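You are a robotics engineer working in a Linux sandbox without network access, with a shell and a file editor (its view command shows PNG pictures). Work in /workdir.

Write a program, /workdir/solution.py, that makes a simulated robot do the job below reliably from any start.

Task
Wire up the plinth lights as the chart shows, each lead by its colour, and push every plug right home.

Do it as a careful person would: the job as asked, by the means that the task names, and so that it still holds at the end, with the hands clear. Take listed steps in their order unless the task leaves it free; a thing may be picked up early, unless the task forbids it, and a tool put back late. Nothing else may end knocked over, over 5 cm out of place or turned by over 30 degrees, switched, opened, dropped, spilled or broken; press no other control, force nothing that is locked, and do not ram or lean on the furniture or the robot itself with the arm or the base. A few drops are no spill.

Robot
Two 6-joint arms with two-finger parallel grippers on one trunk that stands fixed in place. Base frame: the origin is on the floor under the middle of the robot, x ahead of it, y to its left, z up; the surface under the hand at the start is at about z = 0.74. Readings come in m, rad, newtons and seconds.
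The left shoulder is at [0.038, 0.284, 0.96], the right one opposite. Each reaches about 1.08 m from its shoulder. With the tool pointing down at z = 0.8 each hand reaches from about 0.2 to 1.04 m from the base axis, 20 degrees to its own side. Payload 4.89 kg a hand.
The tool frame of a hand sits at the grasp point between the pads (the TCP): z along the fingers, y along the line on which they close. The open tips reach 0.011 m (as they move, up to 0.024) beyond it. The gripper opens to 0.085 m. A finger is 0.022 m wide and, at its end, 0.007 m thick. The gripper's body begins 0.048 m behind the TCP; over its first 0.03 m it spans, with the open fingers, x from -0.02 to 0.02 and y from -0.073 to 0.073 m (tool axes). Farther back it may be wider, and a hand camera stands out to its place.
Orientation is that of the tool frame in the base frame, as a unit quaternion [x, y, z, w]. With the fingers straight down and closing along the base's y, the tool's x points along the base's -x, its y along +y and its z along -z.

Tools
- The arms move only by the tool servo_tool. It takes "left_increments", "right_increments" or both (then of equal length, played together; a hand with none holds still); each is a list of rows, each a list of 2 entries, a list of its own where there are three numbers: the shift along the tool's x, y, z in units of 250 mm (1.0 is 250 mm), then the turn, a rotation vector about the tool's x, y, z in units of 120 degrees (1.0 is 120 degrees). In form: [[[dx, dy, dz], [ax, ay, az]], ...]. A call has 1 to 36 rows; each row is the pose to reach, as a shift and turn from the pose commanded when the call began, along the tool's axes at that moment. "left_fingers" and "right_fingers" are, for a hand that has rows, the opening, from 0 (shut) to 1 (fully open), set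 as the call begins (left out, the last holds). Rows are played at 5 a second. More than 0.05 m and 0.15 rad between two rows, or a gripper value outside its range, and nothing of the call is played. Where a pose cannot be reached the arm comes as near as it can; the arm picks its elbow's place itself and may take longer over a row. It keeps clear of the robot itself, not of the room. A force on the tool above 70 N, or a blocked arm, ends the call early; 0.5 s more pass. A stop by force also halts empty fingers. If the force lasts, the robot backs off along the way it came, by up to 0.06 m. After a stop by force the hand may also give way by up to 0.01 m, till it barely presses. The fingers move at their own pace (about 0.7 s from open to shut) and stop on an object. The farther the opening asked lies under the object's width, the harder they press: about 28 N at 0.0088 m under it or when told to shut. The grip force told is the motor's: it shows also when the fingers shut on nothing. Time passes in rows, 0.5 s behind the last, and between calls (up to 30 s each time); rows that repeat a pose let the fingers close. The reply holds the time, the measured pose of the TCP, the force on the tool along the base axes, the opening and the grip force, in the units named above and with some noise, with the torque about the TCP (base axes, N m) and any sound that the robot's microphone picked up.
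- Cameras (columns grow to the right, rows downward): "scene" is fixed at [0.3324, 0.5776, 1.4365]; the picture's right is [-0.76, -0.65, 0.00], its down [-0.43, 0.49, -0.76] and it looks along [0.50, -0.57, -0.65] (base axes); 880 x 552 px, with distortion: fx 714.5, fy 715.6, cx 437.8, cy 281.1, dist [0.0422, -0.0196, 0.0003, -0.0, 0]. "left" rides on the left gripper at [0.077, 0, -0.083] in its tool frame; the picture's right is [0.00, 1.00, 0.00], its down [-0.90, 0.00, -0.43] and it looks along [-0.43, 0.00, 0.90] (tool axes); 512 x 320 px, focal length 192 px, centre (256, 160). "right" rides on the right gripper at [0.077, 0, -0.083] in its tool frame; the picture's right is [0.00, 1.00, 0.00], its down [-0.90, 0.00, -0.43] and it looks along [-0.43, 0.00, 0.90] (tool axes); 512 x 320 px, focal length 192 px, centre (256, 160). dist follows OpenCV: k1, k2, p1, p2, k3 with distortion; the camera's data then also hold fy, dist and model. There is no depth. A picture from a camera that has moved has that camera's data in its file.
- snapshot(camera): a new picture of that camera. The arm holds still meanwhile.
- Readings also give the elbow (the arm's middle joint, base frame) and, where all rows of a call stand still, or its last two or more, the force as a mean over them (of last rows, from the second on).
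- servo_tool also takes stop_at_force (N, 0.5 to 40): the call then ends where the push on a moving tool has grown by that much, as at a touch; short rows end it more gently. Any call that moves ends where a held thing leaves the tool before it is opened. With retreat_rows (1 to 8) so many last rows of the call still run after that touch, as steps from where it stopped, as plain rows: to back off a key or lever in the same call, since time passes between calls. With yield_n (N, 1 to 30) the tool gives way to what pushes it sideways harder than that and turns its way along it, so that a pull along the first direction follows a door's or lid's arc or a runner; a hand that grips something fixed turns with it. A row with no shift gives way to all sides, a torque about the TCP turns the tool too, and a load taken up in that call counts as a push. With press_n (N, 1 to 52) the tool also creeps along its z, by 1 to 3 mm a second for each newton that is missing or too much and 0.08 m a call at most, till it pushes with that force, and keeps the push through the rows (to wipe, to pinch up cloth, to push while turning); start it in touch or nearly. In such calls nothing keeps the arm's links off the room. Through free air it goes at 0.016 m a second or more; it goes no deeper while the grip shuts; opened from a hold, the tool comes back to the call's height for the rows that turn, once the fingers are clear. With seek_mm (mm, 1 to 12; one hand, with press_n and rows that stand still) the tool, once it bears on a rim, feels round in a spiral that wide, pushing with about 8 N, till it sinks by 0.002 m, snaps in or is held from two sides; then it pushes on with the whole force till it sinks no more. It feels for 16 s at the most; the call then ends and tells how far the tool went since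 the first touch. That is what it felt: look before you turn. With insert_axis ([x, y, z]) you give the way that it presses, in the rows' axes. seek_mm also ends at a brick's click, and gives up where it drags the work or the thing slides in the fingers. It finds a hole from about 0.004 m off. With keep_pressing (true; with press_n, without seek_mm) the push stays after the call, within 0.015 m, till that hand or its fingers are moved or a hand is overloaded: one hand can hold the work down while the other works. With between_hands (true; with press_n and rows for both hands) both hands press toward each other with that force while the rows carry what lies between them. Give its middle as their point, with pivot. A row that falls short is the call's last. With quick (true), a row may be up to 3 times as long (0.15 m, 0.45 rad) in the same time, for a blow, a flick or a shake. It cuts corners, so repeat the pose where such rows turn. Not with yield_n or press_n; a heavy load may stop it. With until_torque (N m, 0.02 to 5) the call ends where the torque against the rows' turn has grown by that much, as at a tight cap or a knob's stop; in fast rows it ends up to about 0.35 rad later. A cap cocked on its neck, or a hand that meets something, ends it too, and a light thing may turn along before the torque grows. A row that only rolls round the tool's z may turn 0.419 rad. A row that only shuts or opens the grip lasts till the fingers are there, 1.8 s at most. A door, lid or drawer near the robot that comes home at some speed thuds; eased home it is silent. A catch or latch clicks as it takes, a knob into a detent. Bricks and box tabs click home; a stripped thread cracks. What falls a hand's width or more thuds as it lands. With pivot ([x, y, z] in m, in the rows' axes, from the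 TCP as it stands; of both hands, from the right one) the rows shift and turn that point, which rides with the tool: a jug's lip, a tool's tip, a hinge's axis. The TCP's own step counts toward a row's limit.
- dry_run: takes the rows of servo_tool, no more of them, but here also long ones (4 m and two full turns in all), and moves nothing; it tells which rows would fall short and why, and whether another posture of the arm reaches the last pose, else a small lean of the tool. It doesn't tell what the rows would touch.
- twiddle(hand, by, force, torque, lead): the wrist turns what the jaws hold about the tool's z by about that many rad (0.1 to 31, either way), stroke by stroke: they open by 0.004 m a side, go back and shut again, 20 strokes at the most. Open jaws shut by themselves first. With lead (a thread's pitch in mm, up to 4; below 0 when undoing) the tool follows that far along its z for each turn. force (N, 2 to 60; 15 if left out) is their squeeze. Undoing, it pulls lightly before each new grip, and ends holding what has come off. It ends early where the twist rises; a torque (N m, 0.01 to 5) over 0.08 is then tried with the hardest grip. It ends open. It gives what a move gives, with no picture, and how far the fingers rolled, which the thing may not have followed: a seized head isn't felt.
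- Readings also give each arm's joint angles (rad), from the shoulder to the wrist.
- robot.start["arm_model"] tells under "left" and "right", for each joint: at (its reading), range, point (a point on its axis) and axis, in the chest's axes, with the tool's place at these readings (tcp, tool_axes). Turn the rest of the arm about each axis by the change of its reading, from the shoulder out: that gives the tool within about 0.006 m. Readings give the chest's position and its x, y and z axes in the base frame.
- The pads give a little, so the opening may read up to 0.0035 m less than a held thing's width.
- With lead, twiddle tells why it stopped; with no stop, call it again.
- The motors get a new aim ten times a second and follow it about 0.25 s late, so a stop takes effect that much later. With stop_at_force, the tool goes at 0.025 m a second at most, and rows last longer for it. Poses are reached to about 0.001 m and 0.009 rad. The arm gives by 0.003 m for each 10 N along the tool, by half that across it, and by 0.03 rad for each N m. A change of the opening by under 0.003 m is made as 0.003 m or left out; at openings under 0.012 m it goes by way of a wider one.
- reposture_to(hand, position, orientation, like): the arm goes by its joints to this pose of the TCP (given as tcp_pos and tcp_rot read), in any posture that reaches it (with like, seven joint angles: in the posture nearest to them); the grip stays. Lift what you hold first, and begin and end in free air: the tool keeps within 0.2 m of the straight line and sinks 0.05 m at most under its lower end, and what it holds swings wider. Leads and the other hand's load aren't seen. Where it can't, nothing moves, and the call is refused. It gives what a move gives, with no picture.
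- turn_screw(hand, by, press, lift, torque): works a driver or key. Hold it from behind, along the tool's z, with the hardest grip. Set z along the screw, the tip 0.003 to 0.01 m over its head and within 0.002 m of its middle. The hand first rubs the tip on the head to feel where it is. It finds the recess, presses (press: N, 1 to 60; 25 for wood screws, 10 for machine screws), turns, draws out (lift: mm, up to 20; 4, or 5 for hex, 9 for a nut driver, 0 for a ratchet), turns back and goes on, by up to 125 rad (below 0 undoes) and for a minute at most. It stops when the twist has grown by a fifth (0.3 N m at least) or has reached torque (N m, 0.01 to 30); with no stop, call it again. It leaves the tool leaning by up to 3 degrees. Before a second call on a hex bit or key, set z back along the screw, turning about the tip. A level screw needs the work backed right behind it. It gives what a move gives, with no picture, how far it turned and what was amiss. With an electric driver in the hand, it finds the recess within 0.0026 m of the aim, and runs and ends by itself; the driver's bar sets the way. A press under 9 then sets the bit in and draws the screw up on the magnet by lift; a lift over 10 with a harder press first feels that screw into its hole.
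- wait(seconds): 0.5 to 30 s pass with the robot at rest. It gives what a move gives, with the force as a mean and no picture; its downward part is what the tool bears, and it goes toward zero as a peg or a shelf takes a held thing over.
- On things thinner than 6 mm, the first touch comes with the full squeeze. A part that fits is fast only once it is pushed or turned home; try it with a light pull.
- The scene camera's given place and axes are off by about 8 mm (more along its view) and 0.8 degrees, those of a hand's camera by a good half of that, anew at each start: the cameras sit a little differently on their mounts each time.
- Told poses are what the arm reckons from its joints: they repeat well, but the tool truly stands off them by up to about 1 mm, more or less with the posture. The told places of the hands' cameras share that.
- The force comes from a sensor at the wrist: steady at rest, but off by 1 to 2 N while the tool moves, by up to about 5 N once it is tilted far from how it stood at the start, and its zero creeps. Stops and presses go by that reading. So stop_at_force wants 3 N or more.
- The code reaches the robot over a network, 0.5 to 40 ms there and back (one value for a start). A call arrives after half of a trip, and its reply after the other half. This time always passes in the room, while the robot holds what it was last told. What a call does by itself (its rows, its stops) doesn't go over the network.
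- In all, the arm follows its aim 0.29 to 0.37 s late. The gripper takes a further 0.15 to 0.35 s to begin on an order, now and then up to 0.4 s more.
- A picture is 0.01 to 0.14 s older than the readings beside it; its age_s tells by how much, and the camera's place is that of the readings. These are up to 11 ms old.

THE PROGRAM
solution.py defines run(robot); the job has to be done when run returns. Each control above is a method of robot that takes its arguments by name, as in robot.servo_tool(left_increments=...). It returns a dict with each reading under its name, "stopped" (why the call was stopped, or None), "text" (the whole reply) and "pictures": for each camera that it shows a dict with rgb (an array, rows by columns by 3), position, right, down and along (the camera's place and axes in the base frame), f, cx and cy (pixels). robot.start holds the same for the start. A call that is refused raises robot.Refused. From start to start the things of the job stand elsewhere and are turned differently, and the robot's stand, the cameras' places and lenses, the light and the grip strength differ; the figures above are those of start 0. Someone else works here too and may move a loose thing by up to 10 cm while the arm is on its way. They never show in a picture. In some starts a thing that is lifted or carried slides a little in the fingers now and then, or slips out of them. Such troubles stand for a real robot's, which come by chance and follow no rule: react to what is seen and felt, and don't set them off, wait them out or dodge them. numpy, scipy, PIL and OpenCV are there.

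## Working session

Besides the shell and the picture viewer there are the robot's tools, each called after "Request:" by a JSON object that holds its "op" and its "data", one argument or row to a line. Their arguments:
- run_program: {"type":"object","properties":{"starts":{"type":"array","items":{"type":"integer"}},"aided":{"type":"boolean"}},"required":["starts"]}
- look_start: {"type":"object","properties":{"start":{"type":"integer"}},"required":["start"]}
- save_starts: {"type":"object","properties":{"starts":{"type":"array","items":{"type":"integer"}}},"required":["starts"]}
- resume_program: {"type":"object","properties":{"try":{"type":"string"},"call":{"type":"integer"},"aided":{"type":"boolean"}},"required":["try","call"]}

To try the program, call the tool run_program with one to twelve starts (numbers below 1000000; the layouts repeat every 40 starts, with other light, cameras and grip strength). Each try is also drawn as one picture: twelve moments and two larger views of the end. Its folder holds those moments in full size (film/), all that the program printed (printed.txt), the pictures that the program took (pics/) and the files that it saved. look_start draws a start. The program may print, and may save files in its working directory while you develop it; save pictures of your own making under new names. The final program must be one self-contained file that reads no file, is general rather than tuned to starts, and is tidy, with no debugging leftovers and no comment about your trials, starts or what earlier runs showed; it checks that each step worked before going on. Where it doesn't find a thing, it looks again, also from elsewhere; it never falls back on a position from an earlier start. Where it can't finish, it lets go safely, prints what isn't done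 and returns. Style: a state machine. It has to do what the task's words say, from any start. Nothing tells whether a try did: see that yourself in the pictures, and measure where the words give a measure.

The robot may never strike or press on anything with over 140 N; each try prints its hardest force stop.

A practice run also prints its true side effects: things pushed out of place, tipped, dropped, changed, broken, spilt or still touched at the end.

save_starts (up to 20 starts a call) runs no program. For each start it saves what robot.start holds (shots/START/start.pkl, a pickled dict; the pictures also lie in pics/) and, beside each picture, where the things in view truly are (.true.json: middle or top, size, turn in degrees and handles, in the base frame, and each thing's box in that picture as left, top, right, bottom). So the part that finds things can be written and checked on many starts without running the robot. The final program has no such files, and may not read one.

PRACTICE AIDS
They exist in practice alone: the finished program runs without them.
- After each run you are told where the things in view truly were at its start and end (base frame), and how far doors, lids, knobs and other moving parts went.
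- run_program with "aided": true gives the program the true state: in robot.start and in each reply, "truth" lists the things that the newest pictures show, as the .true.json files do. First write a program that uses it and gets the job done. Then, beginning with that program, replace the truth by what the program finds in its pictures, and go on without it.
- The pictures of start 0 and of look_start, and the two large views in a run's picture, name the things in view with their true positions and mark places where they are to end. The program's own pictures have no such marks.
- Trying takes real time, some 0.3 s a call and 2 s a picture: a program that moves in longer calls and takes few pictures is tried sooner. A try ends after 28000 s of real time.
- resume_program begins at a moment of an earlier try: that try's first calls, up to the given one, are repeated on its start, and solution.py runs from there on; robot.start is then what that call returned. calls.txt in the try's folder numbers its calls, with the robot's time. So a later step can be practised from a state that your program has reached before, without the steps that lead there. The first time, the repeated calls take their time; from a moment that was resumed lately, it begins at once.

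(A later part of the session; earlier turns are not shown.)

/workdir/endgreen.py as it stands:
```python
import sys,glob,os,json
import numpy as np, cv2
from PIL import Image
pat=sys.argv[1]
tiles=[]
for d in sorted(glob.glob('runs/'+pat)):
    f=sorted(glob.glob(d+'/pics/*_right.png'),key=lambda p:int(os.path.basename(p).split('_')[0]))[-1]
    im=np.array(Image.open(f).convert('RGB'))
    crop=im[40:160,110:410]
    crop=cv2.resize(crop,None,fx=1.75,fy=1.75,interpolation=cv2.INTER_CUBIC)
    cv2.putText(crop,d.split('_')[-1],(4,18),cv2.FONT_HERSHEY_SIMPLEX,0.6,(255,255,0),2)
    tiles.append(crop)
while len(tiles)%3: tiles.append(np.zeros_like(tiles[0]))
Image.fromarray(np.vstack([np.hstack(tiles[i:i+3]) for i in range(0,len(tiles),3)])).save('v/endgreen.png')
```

View /workdir/v/endblack.png

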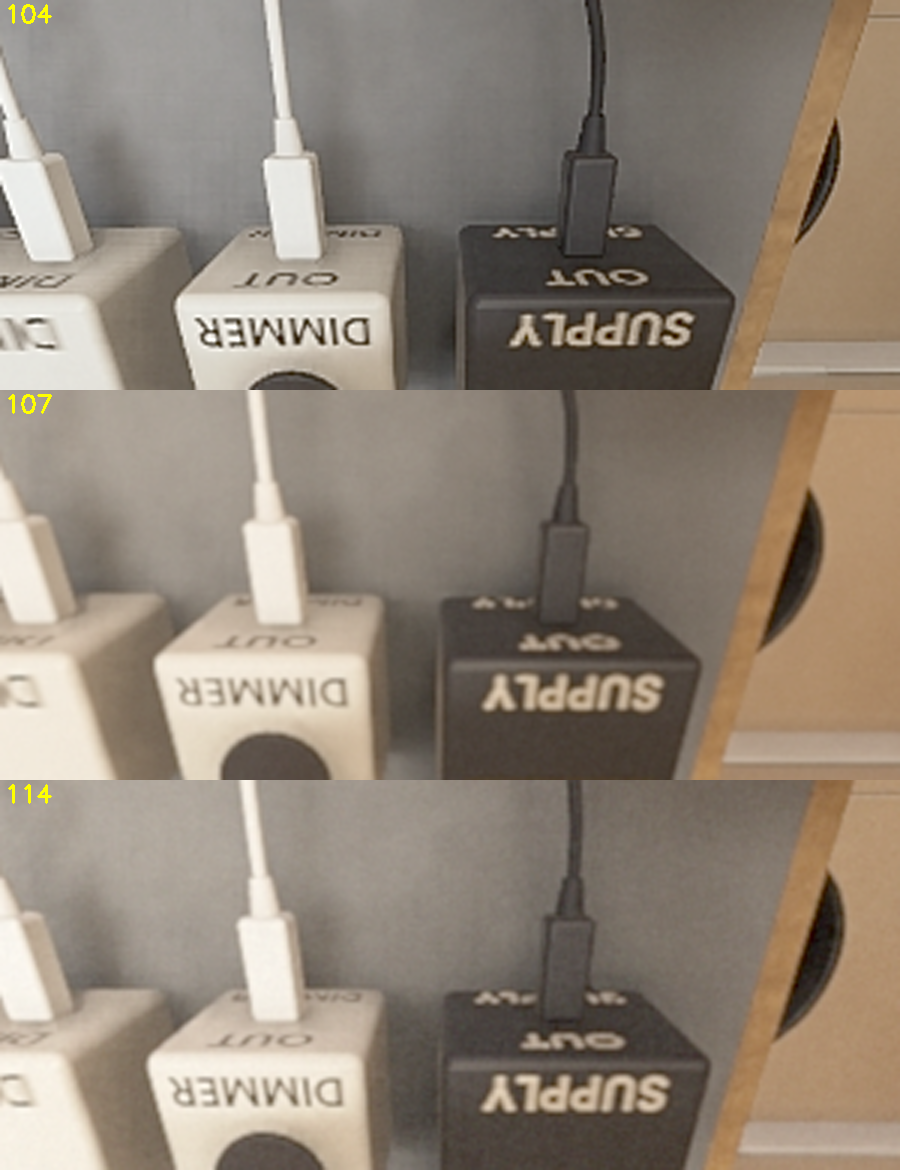

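Request:
{"op": "run_program", "data": {
  "starts": [110,117,118,119,135,137,138,139,140,141],
  "aided": false
}}

```text
start 110: the program ran to its end; ended at 943 s after 494 calls; force stops 0; side effects: none; picture: runs/026_start110/film.png
truly, at the start (base frame, m): black lead middle [0.695, 0.177, 0.743]; black plug middle [0.796, 0.229, 0.746], turned -81.0 degrees; black plug middle [0.807, 0.158, 0.746], turned -81.0 degrees; white lead middle [0.721, 0.323, 0.743]; white plug middle [0.817, 0.356, 0.746], turned -92.0 degrees; white plug middle [0.815, 0.284, 0.746], turned -92.0 degrees; yellow lead middle [0.762, -0.047, 0.743]; yellow plug middle [0.858, -0.015, 0.746], turned -93.0 degrees; yellow plug middle [0.855, -0.087, 0.746], turned -93.0 degrees; red lead middle [0.711, 0.053, 0.743]; red plug middle [0.803, 0.118, 0.746], turned -73.0 degrees; red plug middle [0.824, 0.049, 0.746], turned -73.0 degrees; blue lead middle [0.712, -0.332, 0.743]; blue plug middle [0.803, -0.292, 0.746], turned -88.0 degrees; blue plug middle [0.807, -0.364, 0.746], turned -87.0 degrees; green lead middle [0.737, -0.207, 0.743]
truly, at the end (base frame, m): black lead middle [0.795, 0.27, 0.757]; black plug middle [0.892, 0.365, 0.774], turned -90.0 degrees; black plug middle [0.892, 0.174, 0.774], turned -90.0 degrees; white lead middle [0.802, 0.247, 0.758]; white plug middle [0.894, 0.283, 0.774], turned -90.0 degrees; white plug middle [0.894, 0.212, 0.774], turned -90.0 degrees; yellow lead middle [0.801, 0.067, 0.759]; yellow plug middle [0.894, 0.098, 0.774], turned -90.0 degrees; yellow plug middle [0.894, 0.029, 0.774], turned -90.0 degrees; red lead middle [0.794, 0.045, 0.757]; red plug middle [0.892, 0.136, 0.774], turned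 -90.0 degrees; red plug middle [0.892, -0.044, 0.774], turned -90.0 degrees; blue lead middle [0.801, -0.131, 0.758]; blue plug middle [0.892, -0.096, 0.774], turned -90.0 degrees; blue plug middle [0.892, -0.166, 0.774], turned -90.0 degrees; green lead middle [0.801, -0.253, 0.758]

start 117: the program ran to its end; ended at 924 s after 484 calls; force stops 0; side effects: none; picture: runs/026_start117/film.png
truly, at the start (base frame, m): black lead middle [0.66, 0.164, 0.743]; black plug middle [0.76, 0.218, 0.746], turned -80.0 degrees; black plug middle [0.772, 0.148, 0.746], turned -80.0 degrees; white lead middle [0.65, 0.299, 0.743]; white plug middle [0.747, 0.33, 0.746], turned -93.0 degrees; white plug middle [0.743, 0.258, 0.746], turned -93.0 degrees; yellow lead middle [0.703, -0.108, 0.743]; yellow plug middle [0.794, -0.064, 0.746], turned -85.0 degrees; yellow plug middle [0.8, -0.136, 0.746], turned -85.0 degrees; red lead middle [0.701, 0.003, 0.743]; red plug middle [0.803, 0.051, 0.746], turned -83.0 degrees; red plug middle [0.812, -0.02, 0.746], turned -83.0 degrees; blue lead middle [0.701, -0.32, 0.743]; blue plug middle [0.801, -0.309, 0.746], turned -105.0 degrees; blue plug middle [0.782, -0.379, 0.746], turned -105.0 degrees; green lead middle [0.62, -0.128, 0.743]
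truly, at the end (base frame, m): black lead middle [0.745, 0.22, 0.757]; black plug middle [0.842, 0.315, 0.774], turned -90.0 degrees; black plug middle [0.842, 0.124, 0.774], turned -90.0 degrees; white lead middle [0.751, 0.195, 0.76]; white plug middle [0.844, 0.233, 0.774], turned -90.0 degrees; white plug middle [0.844, 0.162, 0.774], turned -90.0 degrees; yellow lead middle [0.751, 0.017, 0.76]; yellow plug middle [0.844, 0.048, 0.774], turned -90.0 degrees; yellow plug middle [0.844, -0.021, 0.774], turned -90.0 degrees; red lead middle [0.744, -0.006, 0.757]; red plug middle [0.842, 0.086, 0.774], turned -89.0 degrees; red plug middle [0.842, -0.094, 0.774], turned -90.0 degrees; blue lead middle [0.757, -0.201, 0.761]; blue plug middle [0.842, -0.146, 0.774], turned -90.0 degrees; blue plug middle [0.842, -0.216, 0.774], turned -90.0 degrees; green lead middle [0.767, -0.269, 0.764]

start 118: the program ran to its end; ended at 831 s after 438 calls; force stops 0; side effects: none; picture: runs/026_start118/film.png
truly, at the start (base frame, m): black lead middle [0.657, 0.028, 0.744]; black plug middle [0.717, 0.122, 0.746], turned -52.0 degrees; black plug middle [0.764, 0.067, 0.747], turned -52.0 degrees; white lead middle [0.683, 0.167, 0.743]; white plug middle [0.769, 0.198, 0.746], turned -80.0 degrees; white plug middle [0.782, 0.127, 0.746], turned -80.0 degrees; yellow lead middle [0.61, -0.082, 0.743]; yellow plug middle [0.713, -0.087, 0.746], turned -109.0 degrees; yellow plug middle [0.681, -0.151, 0.746], turned -116.0 degrees; red lead middle [0.682, -0.013, 0.743]; red plug middle [0.796, 0.005, 0.746], turned -100.0 degrees; red plug middle [0.779, -0.066, 0.746], turned -97.0 degrees; blue lead middle [0.667, -0.37, 0.745]; blue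 plug middle [0.766, -0.375, 0.747], turned -113.0 degrees; blue plug middle [0.739, -0.441, 0.746], turned -114.0 degrees; green lead middle [0.677, -0.32, 0.743]
truly, at the end (base frame, m): black lead middle [0.745, 0.17, 0.757]; black plug middle [0.842, 0.265, 0.774], turned -90.0 degrees; black plug middle [0.842, 0.074, 0.774], turned -90.0 degrees; white lead middle [0.756, 0.168, 0.758]; white plug middle [0.844, 0.183, 0.774], turned -90.0 degrees; white plug middle [0.844, 0.112, 0.774], turned -90.0 degrees; yellow lead middle [0.751, -0.033, 0.759]; yellow plug middle [0.844, -0.002, 0.774], turned -90.0 degrees; yellow plug middle [0.844, -0.071, 0.774], turned -90.0 degrees; red lead middle [0.744, -0.055, 0.757]; red plug middle [0.842, 0.036, 0.774], turned -90.0 degrees; red plug middle [0.842, -0.144, 0.774], turned -90.0 degrees; blue lead middle [0.757, -0.256, 0.762]; blue plug middle [0.842, -0.196, 0.774], turned -90.0 degrees; blue plug middle [0.842, -0.266, 0.774], turned -90.0 degrees; green lead middle [0.752, -0.345, 0.758]

start 119: the program ran to its end; ended at 927 s after 473 calls; force stops 0; side effects: none; picture: runs/026_start119/film.png
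truly, at the start (base frame, m): black lead middle [0.744, 0.278, 0.743]; black plug middle [0.851, 0.314, 0.746], turned -90.0 degrees; black plug middle [0.851, 0.242, 0.746], turned -90.0 degrees; white lead middle [0.731, 0.415, 0.743]; white plug middle [0.833, 0.424, 0.746], turned -106.0 degrees; white plug middle [0.813, 0.354, 0.746], turned -106.0 degrees; yellow lead middle [0.658, -0.021, 0.743]; yellow plug middle [0.72, 0.058, 0.746], turned -59.0 degrees; yellow plug middle [0.758, -0.003, 0.746], turned -61.0 degrees; red lead middle [0.712, 0.167, 0.743]; red plug middle [0.823, 0.184, 0.746], turned -100.0 degrees; red plug middle [0.811, 0.113, 0.746], turned -100.0 degrees; blue lead middle [0.737, -0.274, 0.743]; blue plug middle [0.834, -0.25, 0.746], turned -97.0 degrees; blue plug middle [0.825, -0.321, 0.746], turned -97.0 degrees; green lead middle [0.747, -0.073, 0.743]
truly, at the end (base frame, m): black lead middle [0.796, 0.314, 0.756]; black plug middle [0.892, 0.415, 0.774], turned -90.0 degrees; black plug middle [0.892, 0.224, 0.774], turned -90.0 degrees; white lead middle [0.801, 0.293, 0.761]; white plug middle [0.894, 0.333, 0.774], turned -90.0 degrees; white plug middle [0.894, 0.262, 0.774], turned -90.0 degrees; yellow lead middle [0.801, 0.117, 0.759]; yellow plug middle [0.894, 0.148, 0.774], turned -90.0 degrees; yellow plug middle [0.894, 0.079, 0.774], turned -90.0 degrees; red lead middle [0.794, 0.094, 0.757]; red plug middle [0.892, 0.186, 0.774], turned -89.0 degrees; red plug middle [0.892, 0.006, 0.774], turned -91.0 degrees; blue lead middle [0.807, -0.105, 0.761]; blue plug middle [0.892, -0.046, 0.774], turned -90.0 degrees; blue plug middle [0.892, -0.116, 0.774], turned -90.0 degrees; green lead middle [0.802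, -0.194, 0.759]

start 135: the program ran to its end; ended at 900 s after 477 calls; force stops 0; side effects: none; picture: runs/026_start135/film.png
truly, at the start (base frame, m): black lead middle [0.687, 0.232, 0.743]; black plug middle [0.8, 0.219, 0.746], turned -114.0 degrees; black plug middle [0.769, 0.155, 0.746], turned -115.0 degrees; white lead middle [0.663, 0.315, 0.744]; white plug middle [0.759, 0.351, 0.746], turned -88.0 degrees; white plug middle [0.758, 0.28, 0.746], turned -91.0 degrees; yellow lead middle [0.752, -0.087, 0.743]; yellow plug middle [0.815, -0.015, 0.746], turned -62.0 degrees; yellow plug middle [0.856, -0.073, 0.746], turned -67.0 degrees; red lead middle [0.737, 0.092, 0.743]; red plug middle [0.85, 0.102, 0.746], turned -104.0 degrees; red plug middle [0.833, 0.032, 0.746], turned -104.0 degrees; blue lead middle [0.76, -0.235, 0.744]; blue plug middle [0.845, -0.183, 0.746], turned -80.0 degrees; blue plug middle [0.858, -0.254, 0.746], turned -80.0 degrees; green lead middle [0.756, -0.18, 0.743]
truly, at the end (base frame, m): black lead middle [0.795, 0.268, 0.757]; black plug middle [0.892, 0.365, 0.774], turned -90.0 degrees; black plug middle [0.892, 0.174, 0.774], turned -90.0 degrees; white lead middle [0.81, 0.277, 0.763]; white plug middle [0.894, 0.283, 0.774], turned -90.0 degrees; white plug middle [0.894, 0.212, 0.774], turned -90.0 degrees; yellow lead middle [0.801, 0.067, 0.76]; yellow plug middle [0.894, 0.098, 0.774], turned -90.0 degrees; yellow plug middle [0.894, 0.029, 0.774], turned -90.0 degrees; red lead middle [0.794, 0.045, 0.757]; red plug middle [0.892, 0.136, 0.774], turned -90.0 degrees; red plug middle [0.892, -0.044, 0.774], turned -91.0 degrees; blue lead middle [0.807, -0.155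, 0.762]; blue plug middle [0.892, -0.096, 0.774], turned -90.0 degrees; blue plug middle [0.892, -0.166, 0.774], turned -90.0 degrees; green lead middle [0.802, -0.244, 0.758]

start 137: the program ran to its end; ended at 851 s after 443 calls; force stops 0; side effects: none; picture: runs/026_start137/film.png
truly, at the start (base frame, m): black lead middle [0.647, 0.117, 0.743]; black plug middle [0.743, 0.176, 0.746], turned -77.0 degrees; black plug middle [0.76, 0.106, 0.746], turned -77.0 degrees; white lead middle [0.609, 0.259, 0.743]; white plug middle [0.696, 0.311, 0.746], turned -80.0 degrees; white plug middle [0.708, 0.24, 0.746], turned -80.0 degrees; yellow lead middle [0.668, -0.093, 0.743]; yellow plug middle [0.754, -0.04, 0.746], turned -79.0 degrees; yellow plug middle [0.768, -0.11, 0.746], turned -79.0 degrees; red lead middle [0.644, 0.03, 0.743]; red plug middle [0.749, 0.071, 0.746], turned -87.0 degrees; red plug middle [0.753, -0.001, 0.746], turned -87.0 degrees; blue lead middle [0.717, -0.354, 0.743]; blue plug middle [0.815, -0.334, 0.746], turned -100.0 degrees; blue plug middle [0.803, -0.405, 0.746], turned -100.0 degrees; green lead middle [0.649, -0.234, 0.743]
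truly, at the end (base frame, m): black lead middle [0.745, 0.22, 0.757]; black plug middle [0.842, 0.315, 0.774], turned -90.0 degrees; black plug middle [0.842, 0.124, 0.774], turned -90.0 degrees; white lead middle [0.751, 0.195, 0.76]; white plug middle [0.844, 0.233, 0.774], turned -90.0 degrees; white plug middle [0.844, 0.162, 0.774], turned -90.0 degrees; yellow lead middle [0.751, 0.017, 0.76]; yellow plug middle [0.844, 0.048, 0.774], turned -90.0 degrees; yellow plug middle [0.844, -0.021, 0.774], turned -90.0 degrees; red lead middle [0.744, -0.005, 0.757]; red plug middle [0.842, 0.086, 0.774], turned -89.0 degrees; red plug middle [0.842, -0.094, 0.774], turned -90.0 degrees; blue lead middle [0.754, -0.189, 0.762]; blue plug middle [0.842, -0.146, 0.774], turned -90.0 degrees; blue plug middle [0.842, -0.216, 0.774], turned -90.0 degrees; green lead middle [0.751, -0.306, 0.757]

start 138: the program ran to its end; ended at 970 s after 497 calls; force stops 0; side effects: none; picture: runs/026_start138/film.png
truly, at the start (base frame, m): black lead middle [0.684, 0.128, 0.743]; black plug middle [0.79, 0.167, 0.746], turned -88.0 degrees; black plug middle [0.792, 0.095, 0.746], turned -88.0 degrees; white lead middle [0.674, 0.224, 0.743]; white plug middle [0.743, 0.298, 0.746], turned -64.0 degrees; white plug middle [0.775, 0.234, 0.746], turned -64.0 degrees; yellow lead middle [0.689, -0.13, 0.743]; yellow plug middle [0.756, -0.052, 0.746], turned -59.0 degrees; yellow plug middle [0.785, -0.114, 0.746], turned -60.0 degrees; red lead middle [0.696, 0.108, 0.744]; red plug middle [0.807, 0.134, 0.746], turned -96.0 degrees; red plug middle [0.799, 0.063, 0.746], turned -96.0 degrees; blue lead middle [0.667, -0.34, 0.743]; blue plug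 middle [0.766, -0.351, 0.746], turned -117.0 degrees; blue plug middle [0.733, -0.415, 0.746], turned -117.0 degrees; green lead middle [0.709, -0.216, 0.743]
truly, at the end (base frame, m): black lead middle [0.746, 0.215, 0.757]; black plug middle [0.842, 0.315, 0.774], turned -90.0 degrees; black plug middle [0.842, 0.124, 0.774], turned -90.0 degrees; white lead middle [0.751, 0.194, 0.759]; white plug middle [0.844, 0.233, 0.774], turned -90.0 degrees; white plug middle [0.844, 0.162, 0.774], turned -90.0 degrees; yellow lead middle [0.751, 0.014, 0.758]; yellow plug middle [0.844, 0.048, 0.774], turned -90.0 degrees; yellow plug middle [0.844, -0.021, 0.774], turned -90.0 degrees; red lead middle [0.767, 0.033, 0.759]; red plug middle [0.842, 0.086, 0.774], turned -91.0 degrees; red plug middle [0.842, -0.094, 0.774], turned -90.0 degrees; blue lead middle [0.757, -0.205, 0.762]; blue plug middle [0.842, -0.146, 0.774], turned -90.0 degrees; blue plug middle [0.842, -0.216, 0.774], turned -90.0 degrees; green lead middle [0.752, -0.294, 0.758]

start 139: the program ran to its end; ended at 933 s after 472 calls; force stops 0; side effects: none; picture: runs/026_start139/film.png
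truly, at the start (base frame, m): black lead middle [0.649, 0.138, 0.743]; black plug middle [0.762, 0.132, 0.746], turned -112.0 degrees; black plug middle [0.736, 0.065, 0.746], turned -112.0 degrees; white lead middle [0.699, 0.225, 0.743]; white plug middle [0.788, 0.273, 0.746], turned -82.0 degrees; white plug middle [0.798, 0.202, 0.746], turned -82.0 degrees; yellow lead middle [0.688, -0.151, 0.743]; yellow plug middle [0.787, -0.125, 0.746], turned -91.0 degrees; yellow plug middle [0.778, -0.194, 0.746], turned -96.0 degrees; red lead middle [0.641, -0.071, 0.743]; red plug middle [0.741, -0.006, 0.746], turned -66.0 degrees; red plug middle [0.743, -0.067, 0.746], turned -66.0 degrees; blue lead middle [0.658, -0.429, 0.743]; blue plug middle [0.753, -0.399, 0.746], turned -94.0 degrees; blue plug middle [0.749, -0.471, 0.746], turned -94.0 degrees; green lead middle [0.624, -0.214, 0.744]
truly, at the end (base frame, m): black lead middle [0.746, 0.164, 0.757]; black plug middle [0.842, 0.265, 0.774], turned -89.0 degrees; black plug middle [0.842, 0.074, 0.773], turned -90.0 degrees; white lead middle [0.754, 0.165, 0.761]; white plug middle [0.844, 0.183, 0.774], turned -90.0 degrees; white plug middle [0.844, 0.112, 0.774], turned -90.0 degrees; yellow lead middle [0.751, -0.033, 0.758]; yellow plug middle [0.844, -0.002, 0.774], turned -90.0 degrees; yellow plug middle [0.844, -0.071, 0.774], turned -90.0 degrees; red lead middle [0.744, -0.058, 0.758]; red plug middle [0.842, 0.036, 0.774], turned -90.0 degrees; red plug middle [0.842, -0.144, 0.774], turned -90.0 degrees; blue lead middle [0.751, -0.231, 0.758]; blue plug middle [0.842, -0.196, 0.774], turned -90.0 degrees; blue plug middle [0.842, -0.266, 0.774], turned -90.0 degrees; green lead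 middle [0.752, -0.354, 0.758]

start 140: the program ran to its end; ended at 955 s after 495 calls; force stops 0; side effects: none; picture: runs/026_start140/film.png
truly, at the start (base frame, m): black lead middle [0.643, 0.141, 0.743]; black plug middle [0.743, 0.194, 0.746], turned -80.0 degrees; black plug middle [0.755, 0.123, 0.746], turned -80.0 degrees; white lead middle [0.696, 0.246, 0.743]; white plug middle [0.78, 0.304, 0.746], turned -76.0 degrees; white plug middle [0.797, 0.234, 0.746], turned -76.0 degrees; yellow lead middle [0.707, -0.123, 0.743]; yellow plug middle [0.786, -0.06, 0.746], turned -72.0 degrees; yellow plug middle [0.809, -0.129, 0.746], turned -72.0 degrees; red lead middle [0.679, 0.048, 0.743]; red plug middle [0.792, 0.06, 0.746], turned -103.0 degrees; red plug middle [0.776, -0.011, 0.746], turned -103.0 degrees; blue lead middle [0.694, -0.4, 0.743]; blue plug middle [0.769, -0.335, 0.746], turned -70.0 degrees; blue plug middle [0.793, -0.402, 0.746], turned -70.0 degrees; green lead middle [0.708, -0.208, 0.743]
truly, at the end (base frame, m): black lead middle [0.746, 0.213, 0.757]; black plug middle [0.842, 0.315, 0.774], turned -89.0 degrees; black plug middle [0.842, 0.124, 0.774], turned -90.0 degrees; white lead middle [0.754, 0.215, 0.761]; white plug middle [0.844, 0.233, 0.774], turned -90.0 degrees; white plug middle [0.844, 0.162, 0.774], turned -90.0 degrees; yellow lead middle [0.751, 0.017, 0.759]; yellow plug middle [0.844, 0.048, 0.774], turned -90.0 degrees; yellow plug middle [0.844, -0.021, 0.774], turned -90.0 degrees; red lead middle [0.744, -0.005, 0.757]; red plug middle [0.842, 0.086, 0.774], turned -90.0 degrees; red plug middle [0.842, -0.094, 0.774], turned -90.0 degrees; blue lead middle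 [0.751, -0.18, 0.758]; blue plug middle [0.842, -0.146, 0.774], turned -90.0 degrees; blue plug middle [0.842, -0.216, 0.774], turned -90.0 degrees; green lead middle [0.751, -0.303, 0.758]

start 141: the program ran to its end; ended at 841 s after 438 calls; force stops 0; side effects: none; picture: runs/026_start141/film.png
truly, at the start (base frame, m): black lead middle [0.647, 0.091, 0.743]; black plug middle [0.724, 0.174, 0.746], turned -61.0 degrees; black plug middle [0.759, 0.111, 0.746], turned -61.0 degrees; white lead middle [0.624, 0.222, 0.743]; white plug middle [0.688, 0.3, 0.746], turned -60.0 degrees; white plug middle [0.724, 0.238, 0.746], turned -60.0 degrees; yellow lead middle [0.658, -0.08, 0.743]; yellow plug middle [0.759, -0.081, 0.746], turned -106.0 degrees; yellow plug middle [0.735, -0.141, 0.746], turned -112.0 degrees; red lead middle [0.71, 0.015, 0.743]; red plug middle [0.818, 0.048, 0.746], turned -90.0 degrees; red plug middle [0.815, -0.023, 0.746], turned -96.0 degrees; blue lead middle [0.615, -0.367, 0.743]; blue plug middle [0.699, -0.314, 0.746], turned -79.0 degrees; blue plug middle [0.713, -0.385, 0.746], turned -79.0 degrees; green lead middle [0.668, -0.226, 0.743]
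truly, at the end (base frame, m): black lead middle [0.745, 0.22, 0.757]; black plug middle [0.842, 0.315, 0.774], turned -90.0 degrees; black plug middle [0.842, 0.124, 0.774], turned -90.0 degrees; white lead middle [0.751, 0.195, 0.76]; white plug middle [0.844, 0.233, 0.774], turned -90.0 degrees; white plug middle [0.844, 0.162, 0.774], turned -90.0 degrees; yellow lead middle [0.751, 0.014, 0.758]; yellow plug middle [0.844, 0.048, 0.774], turned -90.0 degrees; yellow plug middle [0.844, -0.021, 0.774], turned -90.0 degrees; red lead middle [0.744, -0.002, 0.756]; red plug middle [0.842, 0.086, 0.774], turned -90.0 degrees; red plug middle [0.842, -0.094, 0.774], turned -90.0 degrees; blue lead middle [0.757, -0.206, 0.762]; blue plug middle [0.842, -0.146, 0.774], turned -89.0 degrees; blue plug middle [0.842, -0.216, 0.774], turned -89.0 degrees; green lead middle [0.752, -0.294, 0.759]
```

```bash
cd /workdir && python3 endgreen.py '026*'; for d in runs/026_*; do echo "$d printed $(wc -c < $d/printed.txt) bytes"; done; md5sum solution.py runs/026_start141/solution.py; python3 - <<'EOF'
import glob,re
for pat in ('025','026'):
    for d in sorted(glob.glob(f'/workdir/runs/{pat}_*')):
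        pass
print(open('/workdir/runs/026_start117/calls.txt').read()[:300])
EOF
```

```text
runs/026_start110 printed 0 bytes
runs/026_start117 printed 0 bytes
runs/026_start118 printed 0 bytes
runs/026_start119 printed 0 bytes
runs/026_start135 printed 0 bytes
runs/026_start137 printed 0 bytes
runs/026_start138 printed 0 bytes
runs/026_start139 printed 0 bytes
runs/026_start140 printed 0 bytes
runs/026_start141 printed 0 bytes
0c091b84e4397764ed94b5503c1d8f9a  solution.py
0c091b84e4397764ed94b5503c1d8f9a  runs/026_start141/solution.py
1 3.3 s servo_tool
2 3.3 s snapshot
3 3.4 s snapshot
4 5.6 s servo_tool
5 5.6 s snapshot
6 5.6 s snapshot
7 7.9 s servo_tool
8 7.9 s snapshot
9 7.9 s snapshot
10 10.4 s servo_tool
11 10.4 s snapshot
12 10.4 s snapshot
13 12.7 s servo_tool
14 12.7 s snapshot
15 12.7 s snapshot
16 15.3 s servo_tool
17
```

View /workdir/v/endgreen.png

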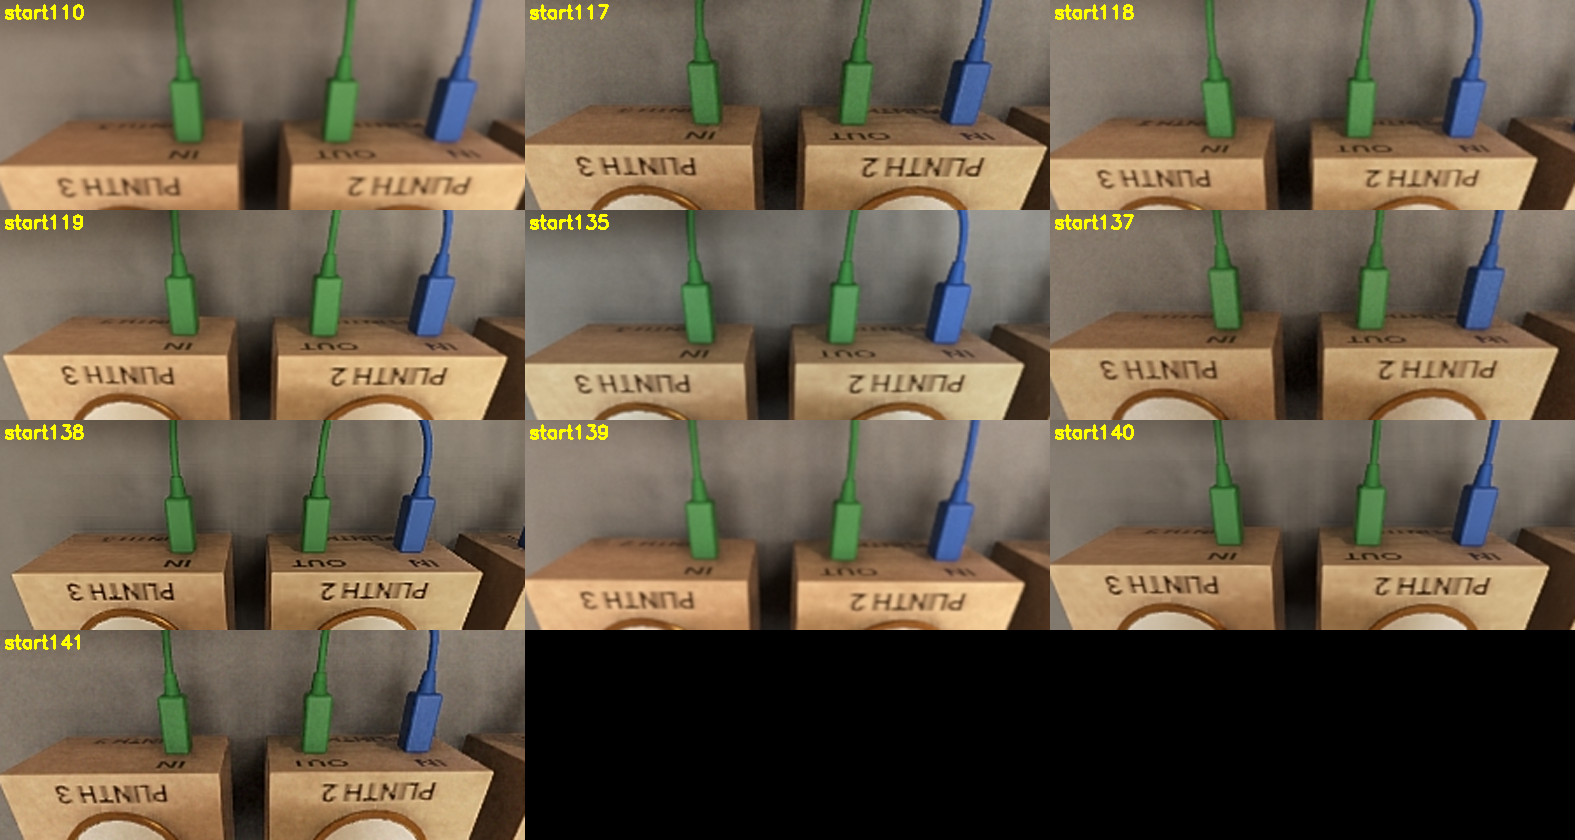

